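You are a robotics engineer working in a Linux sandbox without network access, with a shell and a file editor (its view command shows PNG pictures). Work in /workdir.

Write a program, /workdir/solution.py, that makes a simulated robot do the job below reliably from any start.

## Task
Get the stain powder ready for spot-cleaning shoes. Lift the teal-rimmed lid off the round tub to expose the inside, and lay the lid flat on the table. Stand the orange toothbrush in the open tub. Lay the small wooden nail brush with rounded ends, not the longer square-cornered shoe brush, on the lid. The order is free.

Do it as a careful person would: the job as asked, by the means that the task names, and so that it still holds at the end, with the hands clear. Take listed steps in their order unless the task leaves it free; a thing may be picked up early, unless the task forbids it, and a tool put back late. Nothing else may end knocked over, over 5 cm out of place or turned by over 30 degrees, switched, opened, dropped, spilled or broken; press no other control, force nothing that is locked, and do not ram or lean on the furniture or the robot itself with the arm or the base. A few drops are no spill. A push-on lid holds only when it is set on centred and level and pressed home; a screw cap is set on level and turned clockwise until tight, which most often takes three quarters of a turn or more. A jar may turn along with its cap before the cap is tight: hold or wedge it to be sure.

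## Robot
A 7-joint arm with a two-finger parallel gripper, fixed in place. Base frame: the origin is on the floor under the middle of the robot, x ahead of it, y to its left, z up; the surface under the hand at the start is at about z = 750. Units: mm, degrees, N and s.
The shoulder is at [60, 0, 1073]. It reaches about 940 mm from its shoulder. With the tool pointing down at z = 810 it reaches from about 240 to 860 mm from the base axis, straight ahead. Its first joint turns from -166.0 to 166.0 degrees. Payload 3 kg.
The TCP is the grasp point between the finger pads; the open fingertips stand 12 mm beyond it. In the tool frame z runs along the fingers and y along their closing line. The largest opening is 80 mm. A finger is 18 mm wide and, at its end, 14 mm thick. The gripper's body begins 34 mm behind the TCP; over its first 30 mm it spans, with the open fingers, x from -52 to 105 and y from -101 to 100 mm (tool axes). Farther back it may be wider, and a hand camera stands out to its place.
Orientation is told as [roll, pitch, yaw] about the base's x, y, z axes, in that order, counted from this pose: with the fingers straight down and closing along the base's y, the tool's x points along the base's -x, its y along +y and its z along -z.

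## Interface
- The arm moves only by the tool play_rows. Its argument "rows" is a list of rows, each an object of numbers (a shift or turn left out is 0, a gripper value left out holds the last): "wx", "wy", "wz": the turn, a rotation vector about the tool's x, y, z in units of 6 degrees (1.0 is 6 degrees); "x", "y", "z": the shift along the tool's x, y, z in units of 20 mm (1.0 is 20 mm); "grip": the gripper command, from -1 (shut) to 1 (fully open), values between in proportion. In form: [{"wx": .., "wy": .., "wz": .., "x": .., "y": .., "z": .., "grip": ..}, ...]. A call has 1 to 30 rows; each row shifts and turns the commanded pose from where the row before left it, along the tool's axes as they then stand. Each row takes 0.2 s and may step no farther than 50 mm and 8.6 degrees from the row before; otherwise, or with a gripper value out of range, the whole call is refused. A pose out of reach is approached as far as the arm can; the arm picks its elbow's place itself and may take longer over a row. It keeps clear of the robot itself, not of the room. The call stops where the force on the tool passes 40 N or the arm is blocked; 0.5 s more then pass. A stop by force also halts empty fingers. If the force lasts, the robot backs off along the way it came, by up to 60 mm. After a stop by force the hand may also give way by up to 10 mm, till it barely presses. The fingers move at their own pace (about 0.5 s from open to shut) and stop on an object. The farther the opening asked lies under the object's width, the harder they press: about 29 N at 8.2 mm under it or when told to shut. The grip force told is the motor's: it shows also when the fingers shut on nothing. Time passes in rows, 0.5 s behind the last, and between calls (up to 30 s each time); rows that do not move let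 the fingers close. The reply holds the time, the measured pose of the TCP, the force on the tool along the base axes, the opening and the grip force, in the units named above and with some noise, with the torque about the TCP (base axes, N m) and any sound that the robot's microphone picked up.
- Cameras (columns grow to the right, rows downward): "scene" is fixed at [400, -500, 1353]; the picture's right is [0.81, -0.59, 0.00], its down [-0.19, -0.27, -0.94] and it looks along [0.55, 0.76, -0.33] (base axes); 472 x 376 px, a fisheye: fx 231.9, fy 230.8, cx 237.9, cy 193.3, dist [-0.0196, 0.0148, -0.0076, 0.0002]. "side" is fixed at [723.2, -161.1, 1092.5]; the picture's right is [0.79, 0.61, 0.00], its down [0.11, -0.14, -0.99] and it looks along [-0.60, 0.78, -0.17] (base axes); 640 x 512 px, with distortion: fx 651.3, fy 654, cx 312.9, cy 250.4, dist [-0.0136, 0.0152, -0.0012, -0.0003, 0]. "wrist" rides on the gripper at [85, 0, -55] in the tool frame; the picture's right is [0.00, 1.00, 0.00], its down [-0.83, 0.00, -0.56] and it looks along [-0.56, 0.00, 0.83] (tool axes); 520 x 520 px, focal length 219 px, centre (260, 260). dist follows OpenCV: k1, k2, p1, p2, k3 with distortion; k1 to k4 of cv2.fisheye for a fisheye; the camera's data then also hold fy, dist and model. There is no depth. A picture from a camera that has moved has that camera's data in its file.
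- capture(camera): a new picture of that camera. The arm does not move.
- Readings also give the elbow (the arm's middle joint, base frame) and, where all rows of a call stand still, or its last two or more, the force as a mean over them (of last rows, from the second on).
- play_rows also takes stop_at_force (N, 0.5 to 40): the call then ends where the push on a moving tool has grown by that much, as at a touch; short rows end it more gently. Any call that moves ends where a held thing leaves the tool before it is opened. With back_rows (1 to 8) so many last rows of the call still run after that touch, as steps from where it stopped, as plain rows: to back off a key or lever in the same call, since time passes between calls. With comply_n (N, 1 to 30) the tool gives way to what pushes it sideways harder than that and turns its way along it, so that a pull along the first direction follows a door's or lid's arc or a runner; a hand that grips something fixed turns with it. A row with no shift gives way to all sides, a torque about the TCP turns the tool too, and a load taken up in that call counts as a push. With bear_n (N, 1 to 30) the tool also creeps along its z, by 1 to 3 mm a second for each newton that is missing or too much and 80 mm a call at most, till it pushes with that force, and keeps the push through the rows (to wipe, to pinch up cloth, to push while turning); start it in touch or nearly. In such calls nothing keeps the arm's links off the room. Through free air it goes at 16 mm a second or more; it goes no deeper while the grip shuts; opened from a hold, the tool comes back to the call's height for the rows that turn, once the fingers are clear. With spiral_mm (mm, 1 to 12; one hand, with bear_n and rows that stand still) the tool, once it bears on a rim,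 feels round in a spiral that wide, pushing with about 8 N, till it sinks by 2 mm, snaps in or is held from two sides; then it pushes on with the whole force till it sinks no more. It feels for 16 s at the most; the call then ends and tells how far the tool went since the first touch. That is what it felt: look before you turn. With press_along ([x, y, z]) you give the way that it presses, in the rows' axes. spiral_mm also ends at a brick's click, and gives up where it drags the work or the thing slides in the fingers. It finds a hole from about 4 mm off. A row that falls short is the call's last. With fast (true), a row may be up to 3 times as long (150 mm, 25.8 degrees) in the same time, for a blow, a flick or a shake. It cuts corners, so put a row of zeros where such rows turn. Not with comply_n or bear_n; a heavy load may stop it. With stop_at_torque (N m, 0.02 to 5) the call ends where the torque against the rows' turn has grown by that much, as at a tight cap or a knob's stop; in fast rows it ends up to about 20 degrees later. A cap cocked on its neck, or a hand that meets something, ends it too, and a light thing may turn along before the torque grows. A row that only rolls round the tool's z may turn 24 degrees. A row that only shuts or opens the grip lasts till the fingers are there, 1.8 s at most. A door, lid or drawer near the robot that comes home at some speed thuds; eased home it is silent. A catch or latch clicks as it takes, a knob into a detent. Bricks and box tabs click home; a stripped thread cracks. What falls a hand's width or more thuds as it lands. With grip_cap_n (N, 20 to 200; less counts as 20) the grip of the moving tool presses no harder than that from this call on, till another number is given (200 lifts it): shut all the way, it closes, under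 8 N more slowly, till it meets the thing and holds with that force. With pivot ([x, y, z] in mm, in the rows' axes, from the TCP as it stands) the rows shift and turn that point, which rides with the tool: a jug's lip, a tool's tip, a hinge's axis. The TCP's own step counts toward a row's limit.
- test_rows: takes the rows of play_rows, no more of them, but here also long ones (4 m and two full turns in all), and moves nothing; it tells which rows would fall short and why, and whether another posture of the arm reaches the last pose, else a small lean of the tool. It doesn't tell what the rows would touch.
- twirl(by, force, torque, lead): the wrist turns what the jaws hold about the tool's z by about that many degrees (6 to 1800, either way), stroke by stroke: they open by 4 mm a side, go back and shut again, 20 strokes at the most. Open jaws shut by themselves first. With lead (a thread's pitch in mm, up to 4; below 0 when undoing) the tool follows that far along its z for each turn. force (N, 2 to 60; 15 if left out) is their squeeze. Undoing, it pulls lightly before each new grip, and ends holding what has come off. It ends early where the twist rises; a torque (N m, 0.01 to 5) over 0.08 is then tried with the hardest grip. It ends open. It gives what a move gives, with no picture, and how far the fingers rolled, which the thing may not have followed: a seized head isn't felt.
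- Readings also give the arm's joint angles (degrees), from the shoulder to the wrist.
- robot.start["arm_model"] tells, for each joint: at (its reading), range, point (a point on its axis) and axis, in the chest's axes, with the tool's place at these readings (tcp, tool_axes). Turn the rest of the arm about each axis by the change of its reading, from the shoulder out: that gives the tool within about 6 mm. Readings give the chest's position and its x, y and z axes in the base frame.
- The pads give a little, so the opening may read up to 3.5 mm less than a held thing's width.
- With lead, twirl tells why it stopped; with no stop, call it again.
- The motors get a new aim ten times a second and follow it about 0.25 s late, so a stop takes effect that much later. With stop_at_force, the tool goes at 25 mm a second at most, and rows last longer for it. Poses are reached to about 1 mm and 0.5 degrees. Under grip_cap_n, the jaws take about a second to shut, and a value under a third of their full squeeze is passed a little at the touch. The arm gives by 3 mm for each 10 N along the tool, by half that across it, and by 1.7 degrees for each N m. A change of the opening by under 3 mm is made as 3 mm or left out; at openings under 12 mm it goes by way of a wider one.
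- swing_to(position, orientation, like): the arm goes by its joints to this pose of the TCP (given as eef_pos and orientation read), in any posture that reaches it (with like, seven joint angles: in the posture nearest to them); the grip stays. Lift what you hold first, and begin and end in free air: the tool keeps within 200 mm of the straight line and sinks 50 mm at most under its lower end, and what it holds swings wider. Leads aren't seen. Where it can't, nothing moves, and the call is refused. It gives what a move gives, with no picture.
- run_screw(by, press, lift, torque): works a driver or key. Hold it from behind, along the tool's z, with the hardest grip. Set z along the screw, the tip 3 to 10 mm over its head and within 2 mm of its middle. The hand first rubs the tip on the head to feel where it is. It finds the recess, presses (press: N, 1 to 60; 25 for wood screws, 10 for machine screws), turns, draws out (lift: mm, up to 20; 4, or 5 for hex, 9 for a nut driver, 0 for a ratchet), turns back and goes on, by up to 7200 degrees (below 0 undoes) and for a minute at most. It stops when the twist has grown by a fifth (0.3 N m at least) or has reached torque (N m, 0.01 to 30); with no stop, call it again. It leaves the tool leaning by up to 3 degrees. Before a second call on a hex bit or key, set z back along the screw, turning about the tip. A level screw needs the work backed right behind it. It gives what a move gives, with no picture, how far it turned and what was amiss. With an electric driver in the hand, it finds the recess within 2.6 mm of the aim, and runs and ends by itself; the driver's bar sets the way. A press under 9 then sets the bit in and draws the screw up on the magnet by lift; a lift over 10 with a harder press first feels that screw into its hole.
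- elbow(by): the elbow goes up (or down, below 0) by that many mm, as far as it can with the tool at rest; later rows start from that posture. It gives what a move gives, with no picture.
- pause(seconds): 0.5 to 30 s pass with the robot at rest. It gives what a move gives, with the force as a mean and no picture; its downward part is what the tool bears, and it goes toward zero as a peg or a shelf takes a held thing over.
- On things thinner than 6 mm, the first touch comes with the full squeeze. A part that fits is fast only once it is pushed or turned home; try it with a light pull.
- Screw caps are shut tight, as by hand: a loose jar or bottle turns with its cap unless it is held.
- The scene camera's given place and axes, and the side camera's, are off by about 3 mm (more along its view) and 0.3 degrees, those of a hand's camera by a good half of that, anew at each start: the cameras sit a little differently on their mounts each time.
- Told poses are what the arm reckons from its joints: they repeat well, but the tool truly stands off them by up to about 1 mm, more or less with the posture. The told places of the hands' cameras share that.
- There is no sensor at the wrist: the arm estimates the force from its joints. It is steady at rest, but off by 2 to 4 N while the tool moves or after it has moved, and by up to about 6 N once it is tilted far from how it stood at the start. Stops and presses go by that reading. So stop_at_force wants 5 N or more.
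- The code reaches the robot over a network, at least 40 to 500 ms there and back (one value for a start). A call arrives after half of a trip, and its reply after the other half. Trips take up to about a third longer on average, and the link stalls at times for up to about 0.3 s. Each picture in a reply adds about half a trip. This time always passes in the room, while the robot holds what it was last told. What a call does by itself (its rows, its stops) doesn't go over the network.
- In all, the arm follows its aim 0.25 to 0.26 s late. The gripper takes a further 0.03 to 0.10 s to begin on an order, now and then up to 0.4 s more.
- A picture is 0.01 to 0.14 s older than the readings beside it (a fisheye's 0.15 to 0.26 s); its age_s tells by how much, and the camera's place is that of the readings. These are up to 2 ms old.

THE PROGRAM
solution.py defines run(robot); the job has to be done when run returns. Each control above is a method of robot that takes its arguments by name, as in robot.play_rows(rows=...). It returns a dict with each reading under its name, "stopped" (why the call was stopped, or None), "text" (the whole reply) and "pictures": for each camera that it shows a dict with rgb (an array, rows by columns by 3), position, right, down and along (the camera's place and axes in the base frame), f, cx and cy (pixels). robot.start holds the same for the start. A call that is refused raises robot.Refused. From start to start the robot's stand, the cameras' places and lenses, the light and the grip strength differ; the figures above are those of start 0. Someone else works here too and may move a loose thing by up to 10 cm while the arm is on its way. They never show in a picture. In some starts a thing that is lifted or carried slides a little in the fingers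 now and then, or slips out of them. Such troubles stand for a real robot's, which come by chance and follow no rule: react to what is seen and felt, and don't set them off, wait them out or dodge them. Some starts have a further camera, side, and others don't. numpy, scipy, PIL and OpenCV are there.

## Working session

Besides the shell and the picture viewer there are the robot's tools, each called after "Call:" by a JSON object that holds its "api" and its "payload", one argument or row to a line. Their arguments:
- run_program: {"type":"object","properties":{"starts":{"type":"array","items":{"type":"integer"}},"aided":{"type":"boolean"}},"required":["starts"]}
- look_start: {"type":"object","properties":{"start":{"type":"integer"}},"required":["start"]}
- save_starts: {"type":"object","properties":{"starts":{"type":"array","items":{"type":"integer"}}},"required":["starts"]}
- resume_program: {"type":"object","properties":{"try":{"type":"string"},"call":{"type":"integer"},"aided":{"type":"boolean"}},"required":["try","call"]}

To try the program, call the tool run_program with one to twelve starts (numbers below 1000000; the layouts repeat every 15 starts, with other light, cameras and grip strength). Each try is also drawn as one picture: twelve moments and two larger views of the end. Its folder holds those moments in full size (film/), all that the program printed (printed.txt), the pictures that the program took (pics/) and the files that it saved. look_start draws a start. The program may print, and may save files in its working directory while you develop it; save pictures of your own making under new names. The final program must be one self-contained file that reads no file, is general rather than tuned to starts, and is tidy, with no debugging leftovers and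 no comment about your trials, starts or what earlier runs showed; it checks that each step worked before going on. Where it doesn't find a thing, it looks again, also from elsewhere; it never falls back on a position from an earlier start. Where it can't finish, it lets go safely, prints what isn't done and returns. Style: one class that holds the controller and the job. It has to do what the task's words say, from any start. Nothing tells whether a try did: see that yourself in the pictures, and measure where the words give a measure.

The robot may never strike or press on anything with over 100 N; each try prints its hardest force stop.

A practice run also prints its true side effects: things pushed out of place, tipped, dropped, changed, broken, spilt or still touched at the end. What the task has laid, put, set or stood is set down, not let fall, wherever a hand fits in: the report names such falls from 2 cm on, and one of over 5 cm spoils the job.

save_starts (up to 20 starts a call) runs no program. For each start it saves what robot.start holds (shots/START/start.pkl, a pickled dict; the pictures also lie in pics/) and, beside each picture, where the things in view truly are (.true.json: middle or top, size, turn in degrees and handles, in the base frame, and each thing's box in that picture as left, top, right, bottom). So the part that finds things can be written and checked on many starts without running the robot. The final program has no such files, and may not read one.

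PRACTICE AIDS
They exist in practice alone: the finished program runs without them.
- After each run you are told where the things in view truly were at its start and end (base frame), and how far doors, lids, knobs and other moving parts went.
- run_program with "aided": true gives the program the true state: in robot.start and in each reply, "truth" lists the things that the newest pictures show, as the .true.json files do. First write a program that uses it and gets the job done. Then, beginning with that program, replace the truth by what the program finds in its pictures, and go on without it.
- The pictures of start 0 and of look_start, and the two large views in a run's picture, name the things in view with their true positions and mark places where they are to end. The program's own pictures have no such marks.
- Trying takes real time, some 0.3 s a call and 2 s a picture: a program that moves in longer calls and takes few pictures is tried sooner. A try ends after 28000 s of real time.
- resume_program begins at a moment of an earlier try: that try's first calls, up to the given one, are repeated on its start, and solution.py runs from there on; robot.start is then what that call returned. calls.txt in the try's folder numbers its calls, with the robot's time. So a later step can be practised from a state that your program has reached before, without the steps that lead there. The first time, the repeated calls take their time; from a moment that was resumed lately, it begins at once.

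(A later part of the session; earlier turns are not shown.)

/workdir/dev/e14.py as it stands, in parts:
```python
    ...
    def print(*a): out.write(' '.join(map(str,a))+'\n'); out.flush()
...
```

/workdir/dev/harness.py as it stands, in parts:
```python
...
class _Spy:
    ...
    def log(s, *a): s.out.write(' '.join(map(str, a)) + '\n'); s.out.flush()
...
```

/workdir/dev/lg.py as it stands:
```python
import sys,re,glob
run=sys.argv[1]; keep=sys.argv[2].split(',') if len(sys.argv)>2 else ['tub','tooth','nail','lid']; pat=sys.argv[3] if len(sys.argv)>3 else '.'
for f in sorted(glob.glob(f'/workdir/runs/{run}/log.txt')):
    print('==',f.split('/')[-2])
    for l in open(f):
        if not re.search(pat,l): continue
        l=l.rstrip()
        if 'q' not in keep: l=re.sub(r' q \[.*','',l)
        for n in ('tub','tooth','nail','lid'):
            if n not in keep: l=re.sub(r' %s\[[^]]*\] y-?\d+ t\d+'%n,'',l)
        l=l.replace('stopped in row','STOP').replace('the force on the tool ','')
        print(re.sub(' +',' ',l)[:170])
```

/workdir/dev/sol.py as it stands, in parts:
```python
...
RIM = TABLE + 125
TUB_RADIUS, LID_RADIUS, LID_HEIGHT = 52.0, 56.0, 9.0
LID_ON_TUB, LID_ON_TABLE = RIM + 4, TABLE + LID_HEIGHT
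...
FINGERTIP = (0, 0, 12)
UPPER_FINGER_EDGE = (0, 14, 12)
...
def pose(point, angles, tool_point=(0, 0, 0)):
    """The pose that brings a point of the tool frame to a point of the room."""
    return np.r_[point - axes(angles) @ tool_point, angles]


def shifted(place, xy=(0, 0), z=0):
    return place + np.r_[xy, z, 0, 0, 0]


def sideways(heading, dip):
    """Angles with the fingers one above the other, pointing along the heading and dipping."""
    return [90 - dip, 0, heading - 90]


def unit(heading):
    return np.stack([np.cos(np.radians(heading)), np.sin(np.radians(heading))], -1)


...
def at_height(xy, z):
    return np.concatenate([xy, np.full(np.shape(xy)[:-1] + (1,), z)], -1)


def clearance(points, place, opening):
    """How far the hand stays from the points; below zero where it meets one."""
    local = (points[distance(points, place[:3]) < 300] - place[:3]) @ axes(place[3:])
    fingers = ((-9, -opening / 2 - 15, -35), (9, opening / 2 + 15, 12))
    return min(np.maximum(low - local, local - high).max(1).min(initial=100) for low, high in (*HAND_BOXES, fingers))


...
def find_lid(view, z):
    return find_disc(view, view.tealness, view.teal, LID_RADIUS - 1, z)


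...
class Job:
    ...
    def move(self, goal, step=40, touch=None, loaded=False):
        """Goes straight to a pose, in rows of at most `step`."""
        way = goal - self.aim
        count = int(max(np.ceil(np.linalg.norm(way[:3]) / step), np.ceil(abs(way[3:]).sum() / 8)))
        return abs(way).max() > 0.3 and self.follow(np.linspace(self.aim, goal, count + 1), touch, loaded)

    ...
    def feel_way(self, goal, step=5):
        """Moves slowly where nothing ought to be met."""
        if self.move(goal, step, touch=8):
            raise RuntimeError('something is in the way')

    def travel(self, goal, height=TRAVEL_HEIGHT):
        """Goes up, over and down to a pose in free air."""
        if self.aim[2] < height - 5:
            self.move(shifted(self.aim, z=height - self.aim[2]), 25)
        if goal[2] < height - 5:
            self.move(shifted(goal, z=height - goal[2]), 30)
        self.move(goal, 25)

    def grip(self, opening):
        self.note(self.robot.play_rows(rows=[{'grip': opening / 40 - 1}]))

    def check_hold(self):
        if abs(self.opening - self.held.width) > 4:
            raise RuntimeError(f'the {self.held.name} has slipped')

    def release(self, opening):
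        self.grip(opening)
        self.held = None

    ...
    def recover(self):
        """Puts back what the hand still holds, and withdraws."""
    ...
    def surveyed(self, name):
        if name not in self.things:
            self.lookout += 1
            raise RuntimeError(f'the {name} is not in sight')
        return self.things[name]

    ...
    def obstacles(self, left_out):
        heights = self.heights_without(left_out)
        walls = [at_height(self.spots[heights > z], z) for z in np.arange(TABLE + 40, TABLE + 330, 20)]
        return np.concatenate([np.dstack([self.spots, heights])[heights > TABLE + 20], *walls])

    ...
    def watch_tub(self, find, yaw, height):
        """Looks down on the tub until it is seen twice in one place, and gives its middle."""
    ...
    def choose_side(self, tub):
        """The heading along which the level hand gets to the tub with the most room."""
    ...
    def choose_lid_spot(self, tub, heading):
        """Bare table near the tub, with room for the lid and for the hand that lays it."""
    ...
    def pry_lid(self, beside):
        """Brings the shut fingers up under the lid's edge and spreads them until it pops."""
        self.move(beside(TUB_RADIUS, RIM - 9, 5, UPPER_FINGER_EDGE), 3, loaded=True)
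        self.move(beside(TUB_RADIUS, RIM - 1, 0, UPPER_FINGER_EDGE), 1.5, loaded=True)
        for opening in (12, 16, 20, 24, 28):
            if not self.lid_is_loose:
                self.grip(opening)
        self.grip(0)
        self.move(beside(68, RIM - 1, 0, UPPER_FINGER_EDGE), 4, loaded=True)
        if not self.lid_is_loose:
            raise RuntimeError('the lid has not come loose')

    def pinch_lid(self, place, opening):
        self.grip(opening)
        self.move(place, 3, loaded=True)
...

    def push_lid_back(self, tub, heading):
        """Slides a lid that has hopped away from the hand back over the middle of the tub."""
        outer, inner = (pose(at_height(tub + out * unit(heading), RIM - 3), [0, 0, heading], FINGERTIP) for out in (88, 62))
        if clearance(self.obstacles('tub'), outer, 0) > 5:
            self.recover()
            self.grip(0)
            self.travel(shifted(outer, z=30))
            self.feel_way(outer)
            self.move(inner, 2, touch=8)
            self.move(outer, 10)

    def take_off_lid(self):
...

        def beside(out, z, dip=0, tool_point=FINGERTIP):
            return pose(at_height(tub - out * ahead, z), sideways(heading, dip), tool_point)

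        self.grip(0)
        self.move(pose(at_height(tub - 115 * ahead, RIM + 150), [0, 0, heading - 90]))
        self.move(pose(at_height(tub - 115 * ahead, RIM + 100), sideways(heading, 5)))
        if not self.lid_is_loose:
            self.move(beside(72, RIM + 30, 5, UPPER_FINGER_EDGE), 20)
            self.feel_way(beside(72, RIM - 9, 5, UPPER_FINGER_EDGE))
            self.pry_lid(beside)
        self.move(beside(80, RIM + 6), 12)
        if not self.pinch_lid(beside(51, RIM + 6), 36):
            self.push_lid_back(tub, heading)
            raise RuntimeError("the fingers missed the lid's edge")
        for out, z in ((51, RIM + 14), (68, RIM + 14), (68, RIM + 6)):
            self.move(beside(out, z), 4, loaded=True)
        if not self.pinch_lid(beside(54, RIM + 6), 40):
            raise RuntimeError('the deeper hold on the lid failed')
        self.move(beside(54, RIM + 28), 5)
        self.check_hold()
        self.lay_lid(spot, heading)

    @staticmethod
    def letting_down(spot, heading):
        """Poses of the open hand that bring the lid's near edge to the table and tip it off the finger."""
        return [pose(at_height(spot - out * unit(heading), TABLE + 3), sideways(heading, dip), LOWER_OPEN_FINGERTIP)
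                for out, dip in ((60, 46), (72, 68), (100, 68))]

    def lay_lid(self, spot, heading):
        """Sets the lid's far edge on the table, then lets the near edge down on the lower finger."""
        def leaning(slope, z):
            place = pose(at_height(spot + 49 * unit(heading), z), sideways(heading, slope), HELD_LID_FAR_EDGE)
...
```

```bash
cd /workdir && python dev/lg.py '041_start25' tub,lid '.' | head -90; cat dev/harness.py
```

```text
== 041_start25
1 swing_to_w:413 2.6 [330,450,1110,0,34,0] w 80.2 tub[130,570,813] y0 t0 lid[130,570,874] y0 t0 
2 survey:441 3.7 [330,450,1110,0,34,0] w 80.2 tub[130,570,813] y0 t0 lid[130,570,874] y0 t0 
3 survey:444 5.5 [236,425,1154,0,8,0] w 80.2 tub[130,570,813] y0 t0 lid[130,570,874] y0 t0 
4 survey:446 6.7 [236,425,1154,0,8,0] w 80.2 tub[130,570,813] y0 t0 lid[130,570,874] y0 t0 
5 survey:447 PIC my_00_survey tub[130,570,813] y0 t0 lid[130,570,874] y0 t0
6 survey:444 8.4 [236,476,1155,0,8,0] w 80.2 tub[130,570,813] y0 t0 lid[130,570,874] y0 t0 
7 survey:447 PIC my_01_survey tub[130,570,813] y0 t0 lid[130,570,874] y0 t0
8 survey:444 10.4 [237,510,1154,0,8,0] w 80.2 tub[130,570,813] y0 t0 lid[130,570,874] y0 t0 
9 survey:447 PIC my_02_survey tub[130,570,813] y0 t0 lid[130,570,874] y0 t0
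10 survey:444 12.3 [206,470,1130,0,30,0] w 80.2 tub[130,570,813] y0 t0 lid[130,570,874] y0 t0 
11 survey:447 PIC my_03_survey tub[130,570,813] y0 t0 lid[130,570,874] y0 t0
12 watch_tub:509 15.9 [192,570,1036,0,0,0] w 80.2 tub[130,570,813] y0 t0 lid[130,570,874] y0 t0 
13 watch_tub:510 PIC my_04_watch_tub tub[130,570,813] y0 t0 lid[130,570,874] y0 t0
14 take_off_l:593 17.9 [191,569,1036,0,0,0] w 0.0 tub[130,570,813] y0 t0 lid[130,570,874] y0 t0 
15 take_off_l:594 20.5 [228,528,1026,0,0,68] w 0.0 tub[130,570,813] y0 t0 lid[130,570,874] y0 t0 
16 take_off_l:595 23.5 [227,527,977,85,0,67] w 0.0 tub[130,570,813] y0 t0 lid[130,570,874] y0 t0 
17 take_off_l:597 25.5 [200,539,893,85,0,67] w 0.0 tub[130,570,813] y0 t0 lid[130,570,874] y0 t0 
18 take_off_l:598 28.0 [199,539,853,85,0,67] w 0.0 tub[130,570,813] y0 t0 lid[130,570,874] y0 t0 
19 pry_lid:550 30.2 [182,546,853,85,0,67] w 0.0 tub[123,573,813] y0 t0 lid[123,573,874] y0 t0 
20 pry_lid:551 32.1 [181,546,859,90,0,67] w 0.0 tub[124,573,814] y0 t2 lid[122,574,876] y0 t2 
21 pry_lid:554 33.1 [181,547,860,90,0,67] w 11.8 tub[125,572,814] y1 t3 lid[123,574,880] y1 t7 ['heard: pop']
22 pry_lid:555 34.3 [181,547,860,90,0,67] w 0.0 tub[120,574,813] y1 t0 lid[120,574,877] y1 t2 
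23 pry_lid:556 35.9 [195,540,860,90,0,67] w 0.0 tub[120,574,813] y1 t0 lid[120,574,875] y1 t0 
24 take_off_l:600 37.4 [207,536,882,90,0,67] w 0.0 tub[120,574,813] y1 t0 lid[120,574,875] y1 t0 
25 pinch_lid:561 38.6 [207,536,881,90,0,67] w 36.1 tub[120,574,813] y1 t0 lid[120,574,875] y1 t0 
26 pinch_lid:562 41.5 [180,547,881,90,0,67] w 36.1 tub[120,574,813] y1 t0 lid[120,574,875] y1 t0 
27 pinch_lid:563 42.7 [180,547,881,90,0,67] w 8.4 tub[120,574,813] y1 t0 lid[120,575,878] y1 t4 
28 take_off_l:605 43.9 [180,547,890,90,0,67] w 0.0 tub[120,574,813] y1 t0 lid[112,579,878] y3 t6 HELD[-3,-11,75] 
29 take_off_l:605 44.6 [180,546,889,90,0,67] w 0.0 tub[120,574,813] y1 t0 lid[109,581,878] y4 t7 HELD[-4,-11,79] STOP 1: the held thing left the tool; the commande 
PRINT Trouble: STOP 1: the held thing left the tool; the commanded pose is now the measured one
30 recover:429 46.2 [208,534,895,90,0,67] w 0.0 tub[120,574,813] y1 t0 lid[109,581,878] y4 t7 
31 survey:441 47.7 [208,534,894,90,0,67] w 80.2 tub[120,574,813] y1 t0 lid[109,581,878] y4 t7 
32 survey:444 49.6 [208,534,1009,90,0,67] w 80.2 tub[120,574,813] y1 t0 lid[109,581,878] y4 t7 
33 survey:444 54.6 [237,424,1154,0,8,0] w 80.2 tub[120,574,813] y1 t0 lid[109,581,878] y4 t7 
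34 survey:446 56.1 [237,424,1153,0,8,0] w 80.2 tub[120,574,813] y1 t0 lid[109,581,878] y4 t7 
35 survey:447 PIC my_05_survey tub[120,574,813] y1 t0 lid[109,581,878] y4 t7
36 survey:444 57.9 [237,475,1154,0,8,0] w 80.2 tub[120,574,813] y1 t0 lid[109,581,878] y4 t7 
37 survey:447 PIC my_06_survey tub[120,574,813] y1 t0 lid[109,581,878] y4 t7
38 survey:444 59.7 [236,510,1153,0,8,0] w 80.2 tub[120,574,813] y1 t0 lid[109,581,878] y4 t7 
39 survey:447 PIC my_07_survey tub[120,574,813] y1 t0 lid[109,581,878] y4 t7
40 survey:444 61.7 [206,470,1129,0,30,0] w 80.2 tub[120,574,813] y1 t0 lid[109,581,878] y4 t7 
41 survey:447 PIC my_08_survey tub[120,574,813] y1 t0 lid[109,581,878] y4 t7
42 watch_tub:509 64.8 [170,580,1034,0,0,0] w 80.2 tub[120,574,813] y1 t0 lid[109,581,878] y4 t7 
43 watch_tub:510 PIC my_09_watch_tub tub[120,574,813] y1 t0 lid[109,581,878] y4 t7
44 take_off_l:593 67.1 [170,580,1034,0,0,0] w 0.0 tub[120,574,813] y1 t0 lid[109,581,878] y4 t7 
45 take_off_l:594 69.9 [206,532,1024,0,0,65] w 0.0 tub[120,574,813] y1 t0 lid[109,581,878] y4 t7 
46 take_off_l:595 73.0 [206,533,975,85,0,65] w 0.0 tub[120,574,813] y1 t0 lid[109,581,878] y4 t7 
47 take_off_l:600 75.6 [185,543,880,90,0,65] w 0.0 tub[120,574,813] y1 t0 lid[109,581,878] y4 t7 
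48 pinch_lid:561 76.9 [185,543,880,90,0,65] w 36.1 tub[120,574,813] y1 t0 lid[109,581,878] y4 t7 
49 pinch_lid:562 79.7 [159,556,880,90,0,65] w 35.7 tub[101,582,813] y2 t0 lid[91,589,878] y5 t7 
50 pinch_lid:563 80.9 [158,556,880,90,0,65] w 0.0 tub[101,583,813] y2 t0 lid[91,589,878] y6 t6 
51 pinch_lid:567 82.1 [158,556,880,90,0,65] w 36.1 tub[100,583,813] y2 t0 lid[91,589,878] y6 t6 
52 recover:429 83.8 [185,543,886,90,0,65] w 36.1 tub[100,583,813] y2 t0 lid[91,589,878] y6 t6 
53 push_lid_b:575 85.0 [185,542,885,90,0,65] w 0.0 tub[100,583,813] y2 t0 lid[91,589,878] y6 t6 
54 push_lid_b:576 86.8 [186,542,1009,90,0,65] w 0.0 tub[100,583,813] y2 t0 lid[91,589,878] y6 t6 
55 push_lid_b:576 92.3 [22,620,1011,0,0,155] w 0.0 tub[100,583,813] y2 t0 lid[91,589,878] y6 t6 
56 push_lid_b:576 93.9 [22,620,914,0,0,155] w 0.0 tub[100,583,813] y2 t0 lid[91,589,878] y6 t6 
57 push_lid_b:577 96.0 [22,620,884,0,0,155] w 0.0 tub[100,583,813] y2 t0 lid[91,589,878] y6 t6 
58 push_lid_b:578 99.4 [45,609,884,0,0,155] w 0.0 tub[102,582,813] y3 t0 lid[103,582,875] y5 t0 
59 push_lid_b:579 100.9 [22,619,884,0,0,155] w 0.0 tub[103,582,813] y3 t0 lid[103,582,875] y5 t0 
PRINT Trouble: the fingers missed the lid's edge
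60 recover:429 102.8 [21,620,919,0,0,155] w 0.0 tub[103,582,813] y3 t0 lid[103,582,875] y5 t0 
61 survey:441 104.2 [21,620,919,0,0,155] w 80.2 tub[103,582,813] y3 t0 lid[103,582,875] y5 t0 
62 survey:444 105.8 [22,619,1010,0,0,155] w 80.2 tub[103,582,813] y3 t0 lid[103,582,875] y5 t0 
63 survey:444 110.8 [237,424,1153,0,8,0] w 80.2 tub[103,582,813] y3 t0 lid[103,582,875] y5 t0 
64 survey:446 111.9 [237,425,1153,0,8,0] w 80.2 tub[103,582,813] y3 t0 lid[103,582,875] y5 t0 
65 survey:447 PIC my_10_survey tub[103,582,813] y3 t0 lid[103,582,875] y5 t0
66 survey:444 113.8 [236,475,1153,0,8,0] w 80.2 tub[103,582,813] y3 t0 lid[103,582,875] y5 t0 
67 survey:447 PIC my_11_survey tub[103,582,813] y3 t0 lid[103,582,875] y5 t0
68 survey:444 115.6 [236,510,1153,0,8,0] w 80.2 tub[103,582,813] y3 t0 lid[103,582,875] y5 t0 
69 survey:447 PIC my_12_survey tub[103,582,813] y3 t0 lid[103,582,875] y5 t0
70 survey:444 117.6 [205,470,1130,0,30,0] w 80.2 tub[103,582,813] y3 t0 lid[103,582,875] y5 t0 
71 survey:447 PIC my_13_survey tub[103,582,813] y3 t0 lid[103,582,875] y5 t0
72 watch_tub:509 121.0 [164,582,1035,0,0,0] w 80.2 tub[103,582,813] y3 t0 lid[103,582,875] y5 t0 
73 watch_tub:510 PIC my_14_watch_tub tub[103,582,813] y3 t0 lid[103,582,875] y5 t0
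74 take_off_l:593 123.1 [164,581,1035,0,0,0] w 0.0 tub[103,582,813] y3 t0 lid[103,582,875] y5 t0 
75 take_off_l:594 125.7 [198,536,1025,0,0,66] w 0.0 tub[103,582,813] y3 t0 lid[103,582,875] y5 t0 
76 take_off_l:595 129.0 [199,536,975,85,0,65] w 0.0 tub[103,582,813] y3 t0 lid[103,582,875] y5 t0 
77 take_off_l:600 131.7 [176,546,880,90,0,65] w 0.0 tub[103,582,813] y3 t0 lid[103,582,875] y5 t0 
78 pinch_lid:561 132.9 [176,546,881,90,0,65] w 36.1 tub[103,582,813] y3 t0 lid[103,582,875] y5 t0 
79 pinch_lid:562 135.6 [152,557,881,90,0,65] w 35.7 tub[95,585,813] y3 t0 lid[96,585,875] y6 t0 
80 pinch_lid:563 136.8 [152,557,881,90,0,65] w 8.4 tub[95,585,813] y3 t0 lid[95,586,878] y6 t4 
81 take_off_l:605 138.0 [152,557,889,90,0,65] w 8.4 tub[95,585,813] y3 t0 lid[95,585,886] y6 t3 HELD[-1,-3,64] 
82 take_off_l:605 139.8 [167,549,889,90,0,65] w 8.4 tub[95,585,813] y3 t0 lid[110,578,886] y6 t3 HELD[-2,-3,64] 
83 take_off_l:605 141.1 [167,550,881,90,0,65] w 8.4 tub[95,585,813] y3 t0 lid[110,578,880] y6 t1 HELD[-1,-1,64] 
84 pinch_lid:561 142.3 [167,550,881,90,0,65] w 40.3 tub[95,585,813] y3 t0 lid[111,578,878] y6 t7 HELD[-2,-3,63] 
85 pinch_lid:562 144.1 [155,556,881,90,0,65] w 40.3 tub[95,585,813] y3 t0 lid[111,578,878] y6 t7 HELD[-1,-3,50] 
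86 pinch_lid:563 145.3 [155,556,881,90,0,65] w 8.4 tub[95,585,813] y3 t0 lid[110,578,880] y6 t1 HELD[-1,-1,51] 
87 take_off_l:608 147.1 [155,556,904,90,0,65] w 8.4 tub[95,585,813] y3 t0 lid[109,578,902] y6 t1 HELD[-1,-2,51] 


# ---- practice harness (not part of the final program) ----
import pickle, inspect, time as _time
class _Spy:
    def __init__(s, robot):
        s.r = robot; s.start = robot.start; s.Refused = robot.Refused; s.out = open('log.txt', 'w'); s.n = 0; s.k = 0; s.last = robot.start
    def log(s, *a): s.out.write(' '.join(map(str, a)) + '\n'); s.out.flush()
    def truth(s, l):
        t = l.get('truth'); txt = ''
        if t:
            for x in (t if isinstance(t, list) else t['things']):
                sh = {'stain powder tub': 'tub', 'lid': 'lid', 'nail brush': 'nail', 'toothbrush': 'tooth'}.get(x['name'])
                if sh and 'yaw' in x: txt += ' %s%s y%d t%d' % (sh, str([int(round(v)) for v in x['centre']]).replace(' ', ''), x['yaw'], x['tilt'])
                j = s.__dict__.get('job')
                if sh and j and j.held and j.held.name == x['name'] and 'eef_pos' in l:
                    R = axes(l['orientation']); c = (np.array(x['centre']) - l['eef_pos']) @ R
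                    txt += ' HELD' + str([int(round(v)) for v in c]).replace(' ', '')
        return txt
    def __getattr__(s, name):
        def call(**kw):
            who = [f for f in inspect.stack(0)[1:8] if f.function not in ('move', 'note', 'feel_way', 'travel', 'grip', 'look', 'release', 'follow')][0]
            tag = '%s:%d' % (who.function[:10], who.lineno); s.k += 1
            try: l = getattr(s.r, name)(**kw)
            except s.Refused as e: s.log(s.k, tag, name, 'REFUSED', str(e)[:200]); raise
            if name == 'capture':
                pic = l['pictures']['wrist']; nm = 'my_%02d_%s' % (s.n, who.function); s.n += 1
                pickle.dump((pic, l.get('truth'), {k: v for k, v in s.last.items() if k != 'pictures'}), open(nm + '.pkl', 'wb'))
                s.log(s.k, tag, 'PIC', nm, s.truth(l))
            else:
                s.last = l
                s.log(s.k, tag, l['time_s'], str([int(round(v)) for v in l['eef_pos']] + [int(round(v)) for v in l['orientation']]).replace(' ', ''), 'w', l['gripper_width'], s.truth(l),
                      (l['stopped'] or '')[:60], [x for x in l['text'].split('\n') if 'heard' in x] or '', 'q', str([int(x) for x in l['joint angles']]).replace(' ', ''))
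            return l
        return call
def run(robot):
    spy = _Spy(robot)
    import builtins
    def pr(*a): spy.log('PRINT', *a); builtins.print(*[str(x)[:70] for x in a])
    globals()['print'] = pr
    job = Job(spy)
    spy.job = job
    if 'tweak' in globals(): tweak(job, spy)
    try: job.run()
    except StopIteration: passException ignored on flushing sys.stdout:
BrokenPipeError: [Errno 32] Broken pipe
```

```bash
cd /workdir && cat > dev/stat_pinch.py <<'EOF'
import re,glob,sys,numpy as np
for d in sorted(glob.glob('/workdir/runs/03[5-9]_*')+glob.glob('/workdir/runs/04*_*')):
    try: L=open(d+'/log.txt').read().split('\n')
    except: continue
    def g(l,n):
        m=re.search(n+r'\[(-?\d+),(-?\d+),(-?\d+)\]',l); return np.array([int(x) for x in m.groups()]) if m else None
    t0=None; out=[]; k=0
    for i,l in enumerate(L):
        t=g(l,'tub')
        if t is not None and t0 is None: t0=t
        if ' pinch_lid' in l and re.search(r' w (8\.\d|0\.\d|[5-9]\.\d|1[0-4]\.\d) ',l):
            e=np.array([int(x) for x in re.search(r'\[([-\d,]+)\]',l).group(1).split(',')])
            ld=g(l,'lid')
            if t is None or ld is None: continue
            out.append('(push %.0f tip-tub %.1f tip-lid %.1f w %s)'%(np.linalg.norm((t-t0)[:2]),np.linalg.norm(e[:2]-t[:2])-12,np.linalg.norm(e[:2]-ld[:2])-12,re.search(r' w (\S+)',l).group(1)))
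    print(d.split('/')[-1],' '.join(out))
EOF
python dev/stat_pinch.py; python dev/lg.py '041_start24' tub,lid 'pry_lid|pinch|push_lid|PRINT|take_off' | head -60
```

```text
035_start0 (push 5 tip-tub 52.6 tip-lid 53.0 w 8.5) (push 7 tip-tub 52.4 tip-lid 73.8 w 0.0) (push 11 tip-tub 53.0 tip-lid 52.1 w 8.5) (push 11 tip-tub 56.2 tip-lid 38.2 w 8.9)
035_start1 (push 6 tip-tub 52.3 tip-lid 52.3 w 8.6) (push 7 tip-tub 53.0 tip-lid 53.0 w 8.6) (push 7 tip-tub 55.2 tip-lid 38.6 w 8.9)
035_start5 (push 4 tip-tub 51.7 tip-lid 51.7 w 8.7) (push 5 tip-tub 52.5 tip-lid 57.1 w 0.0) (push 6 tip-tub 52.6 tip-lid 52.6 w 8.7) (push 6 tip-tub 55.2 tip-lid 37.8 w 8.7)
035_start7 (push 5 tip-tub 51.6 tip-lid 51.6 w 8.5) (push 9 tip-tub 55.8 tip-lid 56.2 w 0.0) (push 7 tip-tub 52.0 tip-lid 52.0 w 8.4) (push 7 tip-tub 53.8 tip-lid 37.2 w 8.9)
036_start0 (push 5 tip-tub 52.6 tip-lid 53.0 w 8.5) (push 6 tip-tub 55.2 tip-lid 39.1 w 8.9)
036_start1 (push 6 tip-tub 52.6 tip-lid 52.6 w 8.6) (push 6 tip-tub 55.4 tip-lid 39.1 w 8.9)
036_start15 (push 3 tip-tub 52.8 tip-lid 53.2 w 8.5) (push 3 tip-tub 54.7 tip-lid 38.6 w 8.5)
036_start2 (push 9 tip-tub 51.6 tip-lid 52.9 w 8.4) (push 9 tip-tub 54.3 tip-lid 38.6 w 8.5)
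036_start3 (push 4 tip-tub 52.6 tip-lid 53.0 w 8.7) (push 4 tip-tub 54.9 tip-lid 39.1 w 8.7)
036_start7 (push 5 tip-tub 51.9 tip-lid 51.9 w 8.5) (push 5 tip-tub 55.1 tip-lid 38.3 w 8.6)
037_start0 (push 6 tip-tub 52.1 tip-lid 52.1 w 8.5) (push 7 tip-tub 55.2 tip-lid 37.8 w 9.2)
037_start1 (push 6 tip-tub 53.3 tip-lid 53.3 w 8.6) (push 6 tip-tub 55.5 tip-lid 39.0 w 8.7)
037_start10 (push 6 tip-tub 52.1 tip-lid 52.1 w 8.5) (push 6 tip-tub 55.6 tip-lid 38.2 w 8.5)
037_start11 (push 5 tip-tub 52.0 tip-lid 54.0 w 8.6) (push 5 tip-tub 55.2 tip-lid 40.4 w 8.9)
037_start3 (push 6 tip-tub 53.0 tip-lid 53.0 w 8.7) (push 6 tip-tub 56.2 tip-lid 38.7 w 8.7)
037_start4 (push 9 tip-tub 52.3 tip-lid 52.3 w 8.6) (push 9 tip-tub 54.1 tip-lid 38.7 w 8.8)
037_start5 (push 4 tip-tub 52.6 tip-lid 52.6 w 8.7) (push 4 tip-tub 56.2 tip-lid 39.6 w 8.7)
037_start6 (push 5 tip-tub 53.4 tip-lid 53.4 w 8.5) (push 5 tip-tub 55.2 tip-lid 38.2 w 8.5)
037_start8 (push 11 tip-tub 51.7 tip-lid 52.1 w 8.6) (push 11 tip-tub 53.9 tip-lid 37.8 w 8.6)
037_start9 (push 4 tip-tub 53.6 tip-lid 53.6 w 8.4) (push 4 tip-tub 55.8 tip-lid 39.6 w 8.7)
038_start8 
039_start8 
040_start10 
041_start16 (push 3 tip-tub 51.3 tip-lid 51.3 w 8.4) (push 3 tip-tub 54.1 tip-lid 38.3 w 8.7)
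041_start17 (push 7 tip-tub 52.6 tip-lid 52.6 w 8.5) (push 7 tip-tub 54.9 tip-lid 38.3 w 8.6)
041_start18 (push 6 tip-tub 52.1 tip-lid 52.1 w 8.4) (push 6 tip-tub 56.2 tip-lid 39.1 w 8.4)
041_start19 (push 7 tip-tub 52.2 tip-lid 52.2 w 8.8) (push 7 tip-tub 54.4 tip-lid 37.6 w 8.8)
041_start20 (push 7 tip-tub 52.3 tip-lid 52.3 w 8.6) (push 7 tip-tub 55.4 tip-lid 38.9 w 8.6)
041_start21 (push 5 tip-tub 51.1 tip-lid 51.1 w 8.4) (push 5 tip-tub 54.6 tip-lid 38.5 w 8.8)
041_start22 (push 7 tip-tub 50.9 tip-lid 50.9 w 8.3) (push 7 tip-tub 53.1 tip-lid 37.3 w 8.6)
041_start23 (push 4 tip-tub 51.6 tip-lid 51.6 w 8.6) (push 4 tip-tub 54.7 tip-lid 38.6 w 8.7)
041_start24 (push 10 tip-tub 52.9 tip-lid 58.2 w 0.0) (push 15 tip-tub 52.9 tip-lid 52.9 w 8.5) (push 15 tip-tub 55.6 tip-lid 38.6 w 8.5)
041_start25 (push 11 tip-tub 53.8 tip-lid 54.2 w 8.4) (push 32 tip-tub 51.1 tip-lid 62.7 w 0.0) (push 38 tip-tub 51.5 tip-lid 52.0 w 8.4) (push 38 tip-tub 54.6 tip-lid 38.1 w 8.4)
041_start6 (push 4 tip-tub 53.4 tip-lid 53.4 w 8.5) (push 4 tip-tub 55.2 tip-lid 39.1 w 8.7)
041_start8 (push 11 tip-tub 51.7 tip-lid 51.7 w 8.5) (push 11 tip-tub 54.3 tip-lid 37.2 w 8.6)
== 041_start24
14 take_off_l:593 14.8 [192,568,1035,0,0,0] w 0.0 tub[130,570,813] y0 t0 lid[130,570,874] y0 t0 
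15 take_off_l:594 17.2 [229,527,1024,0,0,68] w 0.0 tub[130,570,813] y0 t0 lid[130,570,874] y0 t0 
16 take_off_l:595 20.1 [229,526,974,85,0,68] w 0.0 tub[130,570,813] y0 t0 lid[130,570,874] y0 t0 
17 take_off_l:597 21.7 [201,538,891,85,0,68] w 0.0 tub[130,570,813] y0 t0 lid[130,570,874] y0 t0 
18 take_off_l:598 23.9 [202,538,852,85,0,68] w 0.0 tub[130,570,813] y0 t0 lid[130,570,874] y0 t0 
19 pry_lid:550 25.9 [184,545,852,85,0,68] w 0.0 tub[125,572,813] y0 t0 lid[125,572,874] y0 t0 
20 pry_lid:551 27.5 [182,546,858,90,0,68] w 0.0 tub[124,572,813] y0 t1 lid[124,573,875] y0 t1 
21 pry_lid:554 28.5 [183,546,859,90,0,68] w 12.2 tub[124,572,813] y0 t0 lid[120,577,878] y0 t5 ['heard: pop']
22 pry_lid:555 29.4 [182,546,859,90,0,68] w 0.0 tub[124,573,813] y0 t0 lid[119,577,878] y0 t5 
23 pry_lid:556 30.8 [197,540,858,90,0,68] w 0.0 tub[124,573,813] y0 t0 lid[119,577,878] y0 t5 
24 take_off_l:600 32.0 [208,535,880,90,0,68] w 0.0 tub[124,573,813] y0 t0 lid[119,577,878] y0 t5 
25 pinch_lid:561 33.0 [208,535,880,90,0,68] w 36.0 tub[124,573,813] y0 t0 lid[119,577,878] y0 t5 
26 pinch_lid:562 35.8 [180,547,880,90,0,68] w 36.0 tub[122,573,813] y1 t0 lid[118,578,878] y1 t5 
27 pinch_lid:563 36.8 [180,547,880,90,0,68] w 0.0 tub[121,574,813] y1 t0 lid[117,578,878] y1 t5 
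28 pinch_lid:567 37.8 [180,547,880,90,0,68] w 36.0 tub[121,574,813] y1 t0 lid[117,578,878] y1 t5 
30 push_lid_b:575 40.1 [207,535,885,90,0,68] w 0.0 tub[121,574,813] y1 t0 lid[117,578,878] y1 t5 
31 push_lid_b:576 41.7 [207,535,1009,90,0,68] w 0.0 tub[121,574,813] y1 t0 lid[117,578,878] y1 t5 
32 push_lid_b:576 47.0 [40,605,1009,0,0,157] w 0.0 tub[121,574,813] y1 t0 lid[117,578,878] y1 t5 
33 push_lid_b:576 48.4 [40,605,913,0,0,157] w 0.0 tub[121,574,813] y1 t0 lid[117,578,878] y1 t5 
34 push_lid_b:577 50.2 [40,605,884,0,0,157] w 0.0 tub[121,574,813] y1 t0 lid[117,578,878] y1 t5 
35 push_lid_b:578 53.5 [64,594,884,0,0,157] w 0.0 tub[125,572,813] y1 t0 lid[125,572,876] y0 t0 
36 push_lid_b:579 54.7 [41,605,884,0,0,157] w 0.0 tub[125,572,813] y1 t0 lid[125,572,875] y0 t0 
PRINT Trouble: the fingers missed the lid's edge
51 take_off_l:593 72.6 [187,570,1035,0,0,0] w 0.0 tub[125,572,813] y1 t0 lid[125,572,875] y0 t0 
52 take_off_l:594 75.0 [224,530,1025,0,0,68] w 0.0 tub[125,572,813] y1 t0 lid[125,572,875] y0 t0 
53 take_off_l:595 78.5 [223,529,975,85,0,68] w 0.0 tub[125,572,813] y1 t0 lid[125,572,875] y0 t0 
54 take_off_l:600 81.6 [203,539,882,90,0,68] w 0.0 tub[125,572,813] y1 t0 lid[125,572,875] y0 t0 
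55 pinch_lid:561 82.6 [203,539,882,90,0,68] w 36.0 tub[125,572,813] y1 t0 lid[125,572,875] y0 t0 
56 pinch_lid:562 85.2 [176,549,882,90,0,68] w 36.0 tub[118,575,813] y1 t0 lid[118,575,875] y0 t0 
57 pinch_lid:563 86.2 [175,549,881,90,0,68] w 8.5 tub[116,576,813] y1 t0 lid[116,576,879] y0 t3 
58 take_off_l:605 87.2 [175,550,890,90,0,68] w 8.5 tub[116,576,813] y1 t0 lid[116,576,887] y0 t3 HELD[-2,-2,65] 
59 take_off_l:605 88.8 [191,543,889,90,0,68] w 8.5 tub[116,576,813] y1 t0 lid[132,570,887] y0 t3 HELD[-3,-2,65] 
60 take_off_l:605 89.7 [191,544,882,90,0,68] w 8.5 tub[116,576,813] y1 t0 lid[132,570,881] y0 t1 HELD[-2,-1,65] 
61 pinch_lid:561 90.8 [191,544,882,90,0,68] w 40.5 tub[116,576,813] y1 t0 lid[132,570,878] y0 t7 HELD[-2,-4,65] 
62 pinch_lid:562 92.3 [178,549,881,90,0,68] w 40.5 tub[116,576,813] y1 t0 lid[132,570,878] y0 t7 HELD[-3,-3,51] 
63 pinch_lid:563 93.3 [178,549,881,90,0,68] w 8.5 tub[116,576,813] y1 t0 lid[132,570,880] y0 t1 HELD[-2,-1,51] 
64 take_off_l:608 94.9 [178,548,904,90,0,68] w 8.5 tub[116,576,813] y1 t0 lid[131,570,902] y0 t1 HELD[-3,-2,51] 
PRINT Done: the lid lies on the table.
PRINT Done: the nail brush lies on the lid.
PRINT Done: the toothbrush stands in the tub.
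```

```bash
cd /workdir/dev && cp sol.py sol_v3.py && cat edit.py && python - <<'EOF'
s=open('sol.py').read()
a=s.index("    def push_lid_back(self")
b=s.index("    @staticmethod\n    def letting_down")
new='''    def lift_lid(self, beside):
        """Pinches the loose lid's edge, draws it out over the rim, takes a deeper hold there and lifts it."""
        self.move(beside(80, RIM + 6), 12)
        self.pinch_lid(beside(49, RIM + 6), 36)
        for out, z in ((49, RIM + 14), (66, RIM + 14), (66, RIM + 6)):
            self.move(beside(out, z), 4, loaded=True)
        self.pinch_lid(beside(52, RIM + 6), 40)
        self.move(beside(52, RIM + 28), 5)
        self.check_hold()

    def push_lid_back(self, tub, heading):
        """Slides a lid that has got away from the hand back over the tub, and the tub back to its place."""
        outer, inner = (pose(at_height(tub + out * unit(heading), RIM - 3), [0, 0, heading], FINGERTIP)
                        for out in (100, 64))
        self.recover()
        if clearance(self.obstacles('tub'), outer, 0) > 5:
            self.grip(0)
            self.travel(shifted(outer, z=30))
            self.feel_way(outer)
            self.move(inner, 2, touch=8)
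            self.move(outer, 10)

    def take_off_lid(self):
        """Pops the lid, takes it by its edge with the hand level and lays it on the table."""
        self.surveyed('lid')
        tub = self.surveyed('tub').at
        heading = self.choose_side(tub)
        ahead, spot = unit(heading), self.choose_lid_spot(tub, heading)
        tub = self.watch_tub(lambda view: find_lid(view, LID_ON_TUB), 0, RIM + 160)
        # Prying pushes the tub on a little, so that it ends at a known distance from the fingers.
        middle = tub if self.lid_is_loose else tub + 5.5 * ahead

        def beside(out, z, dip=0, tool_point=FINGERTIP):
            return pose(at_height(middle - out * ahead, z), sideways(heading, dip), tool_point)

        self.grip(0)
        self.move(pose(at_height(middle - 115 * ahead, RIM + 150), [0, 0, heading - 90]))
        self.move(pose(at_height(middle - 115 * ahead, RIM + 100), sideways(heading, 5)))
        if not self.lid_is_loose:
            self.pry_lid(beside)
        try:
            self.lift_lid(beside)
        except RuntimeError:
            self.push_lid_back(tub, heading)
            raise
        self.lay_lid(spot, heading)

'''
s=s[:a]+new+s[b:]
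old='''        self.grip(0)
        if 5 < self.opening < 14:
            self.held = SimpleNamespace(name='lid', origin=place, opening=opening, width=self.opening)
        else:
            self.release(opening)
        return self.held
'''
new='''        self.grip(0)
        if not 5 < self.opening < 14:
            self.release(opening)
            raise RuntimeError("the fingers missed the lid's edge")
        self.held = SimpleNamespace(name='lid', origin=place, opening=opening, width=self.opening)
'''
assert old in s; s=s.replace(old,new)
old='''        self.move(beside(TUB_RADIUS, RIM - 9, 5, UPPER_FINGER_EDGE), 3, loaded=True)
'''
new='''        self.move(beside(72, RIM + 30, 5, UPPER_FINGER_EDGE), 20)
        self.feel_way(beside(72, RIM - 9, 5, UPPER_FINGER_EDGE))
'''+old
assert s.count(old)==1; s=s.replace(old,new)
open('sol.py','w').write(s)
EOF
diff sol_v3.py sol.py
```

```text
class Ed:
    def __init__(s,f='/workdir/dev/sol.py'): s.f=f; s.s=open(f).read()
    def rep(s,a,b,n=1):
        assert s.s.count(a)==n,(s.s.count(a),a); s.s=s.s.replace(a,b)
    def between(s,a,b,new):
        i=s.s.index(a); j=s.s.index(b,i); s.s=s.s[:i]+new+s.s[j:]
    def save(s): open(s.f,'w').write(s.s)
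549a550,551
>         self.move(beside(72, RIM + 30, 5, UPPER_FINGER_EDGE), 20)
>         self.feel_way(beside(72, RIM - 9, 5, UPPER_FINGER_EDGE))
564,566c566
<         if 5 < self.opening < 14:
<             self.held = SimpleNamespace(name='lid', origin=place, opening=opening, width=self.opening)
<         else:
---
>         if not 5 < self.opening < 14:
568c568,579
<         return self.held
---
>             raise RuntimeError("the fingers missed the lid's edge")
>         self.held = SimpleNamespace(name='lid', origin=place, opening=opening, width=self.opening)
> 
>     def lift_lid(self, beside):
>         """Pinches the loose lid's edge, draws it out over the rim, takes a deeper hold there and lifts it."""
>         self.move(beside(80, RIM + 6), 12)
>         self.pinch_lid(beside(49, RIM + 6), 36)
>         for out, z in ((49, RIM + 14), (66, RIM + 14), (66, RIM + 6)):
>             self.move(beside(out, z), 4, loaded=True)
>         self.pinch_lid(beside(52, RIM + 6), 40)
>         self.move(beside(52, RIM + 28), 5)
>         self.check_hold()
571,572c582,585
<         """Slides a lid that has hopped away from the hand back over the middle of the tub."""
<         outer, inner = (pose(at_height(tub + out * unit(heading), RIM - 3), [0, 0, heading], FINGERTIP) for out in (88, 62))
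---
>         """Slides a lid that has got away from the hand back over the tub, and the tub back to its place."""
>         outer, inner = (pose(at_height(tub + out * unit(heading), RIM - 3), [0, 0, heading], FINGERTIP)
>                         for out in (100, 64))
>         self.recover()
574d586
<             self.recover()
582c594
<         """Pops the lid, pinches its edge from the side, takes a deeper hold and lays it on the table."""
---
>         """Pops the lid, takes it by its edge with the hand level and lays it on the table."""
587,588c599,601
<         # The fingers push the tub on a little, so that it ends at a known distance from them.
<         tub = self.watch_tub(lambda view: find_lid(view, LID_ON_TUB), 0, RIM + 160) + 5.5 * ahead
---
>         tub = self.watch_tub(lambda view: find_lid(view, LID_ON_TUB), 0, RIM + 160)
>         # Prying pushes the tub on a little, so that it ends at a known distance from the fingers.
>         middle = tub if self.lid_is_loose else tub + 5.5 * ahead
591c604
<             return pose(at_height(tub - out * ahead, z), sideways(heading, dip), tool_point)
---
>             return pose(at_height(middle - out * ahead, z), sideways(heading, dip), tool_point)
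594,595c607,608
<         self.move(pose(at_height(tub - 115 * ahead, RIM + 150), [0, 0, heading - 90]))
<         self.move(pose(at_height(tub - 115 * ahead, RIM + 100), sideways(heading, 5)))
---
>         self.move(pose(at_height(middle - 115 * ahead, RIM + 150), [0, 0, heading - 90]))
>         self.move(pose(at_height(middle - 115 * ahead, RIM + 100), sideways(heading, 5)))
597,598d609
<             self.move(beside(72, RIM + 30, 5, UPPER_FINGER_EDGE), 20)
<             self.feel_way(beside(72, RIM - 9, 5, UPPER_FINGER_EDGE))
600,601c611,613
<         self.move(beside(80, RIM + 6), 12)
<         if not self.pinch_lid(beside(51, RIM + 6), 36):
---
>         try:
>             self.lift_lid(beside)
>         except RuntimeError:
603,609c615
<             raise RuntimeError("the fingers missed the lid's edge")
<         for out, z in ((51, RIM + 14), (68, RIM + 14), (68, RIM + 6)):
<             self.move(beside(out, z), 4, loaded=True)
<         if not self.pinch_lid(beside(54, RIM + 6), 40):
<             raise RuntimeError('the deeper hold on the lid failed')
<         self.move(beside(54, RIM + 28), 5)
<         self.check_hold()
---
>             raise
```

```bash
cd /workdir && cat dev/sol.py dev/harness.py > solution.py && python -c "import ast;ast.parse(open('solution.py').read())"
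```

```text
(no output)
```

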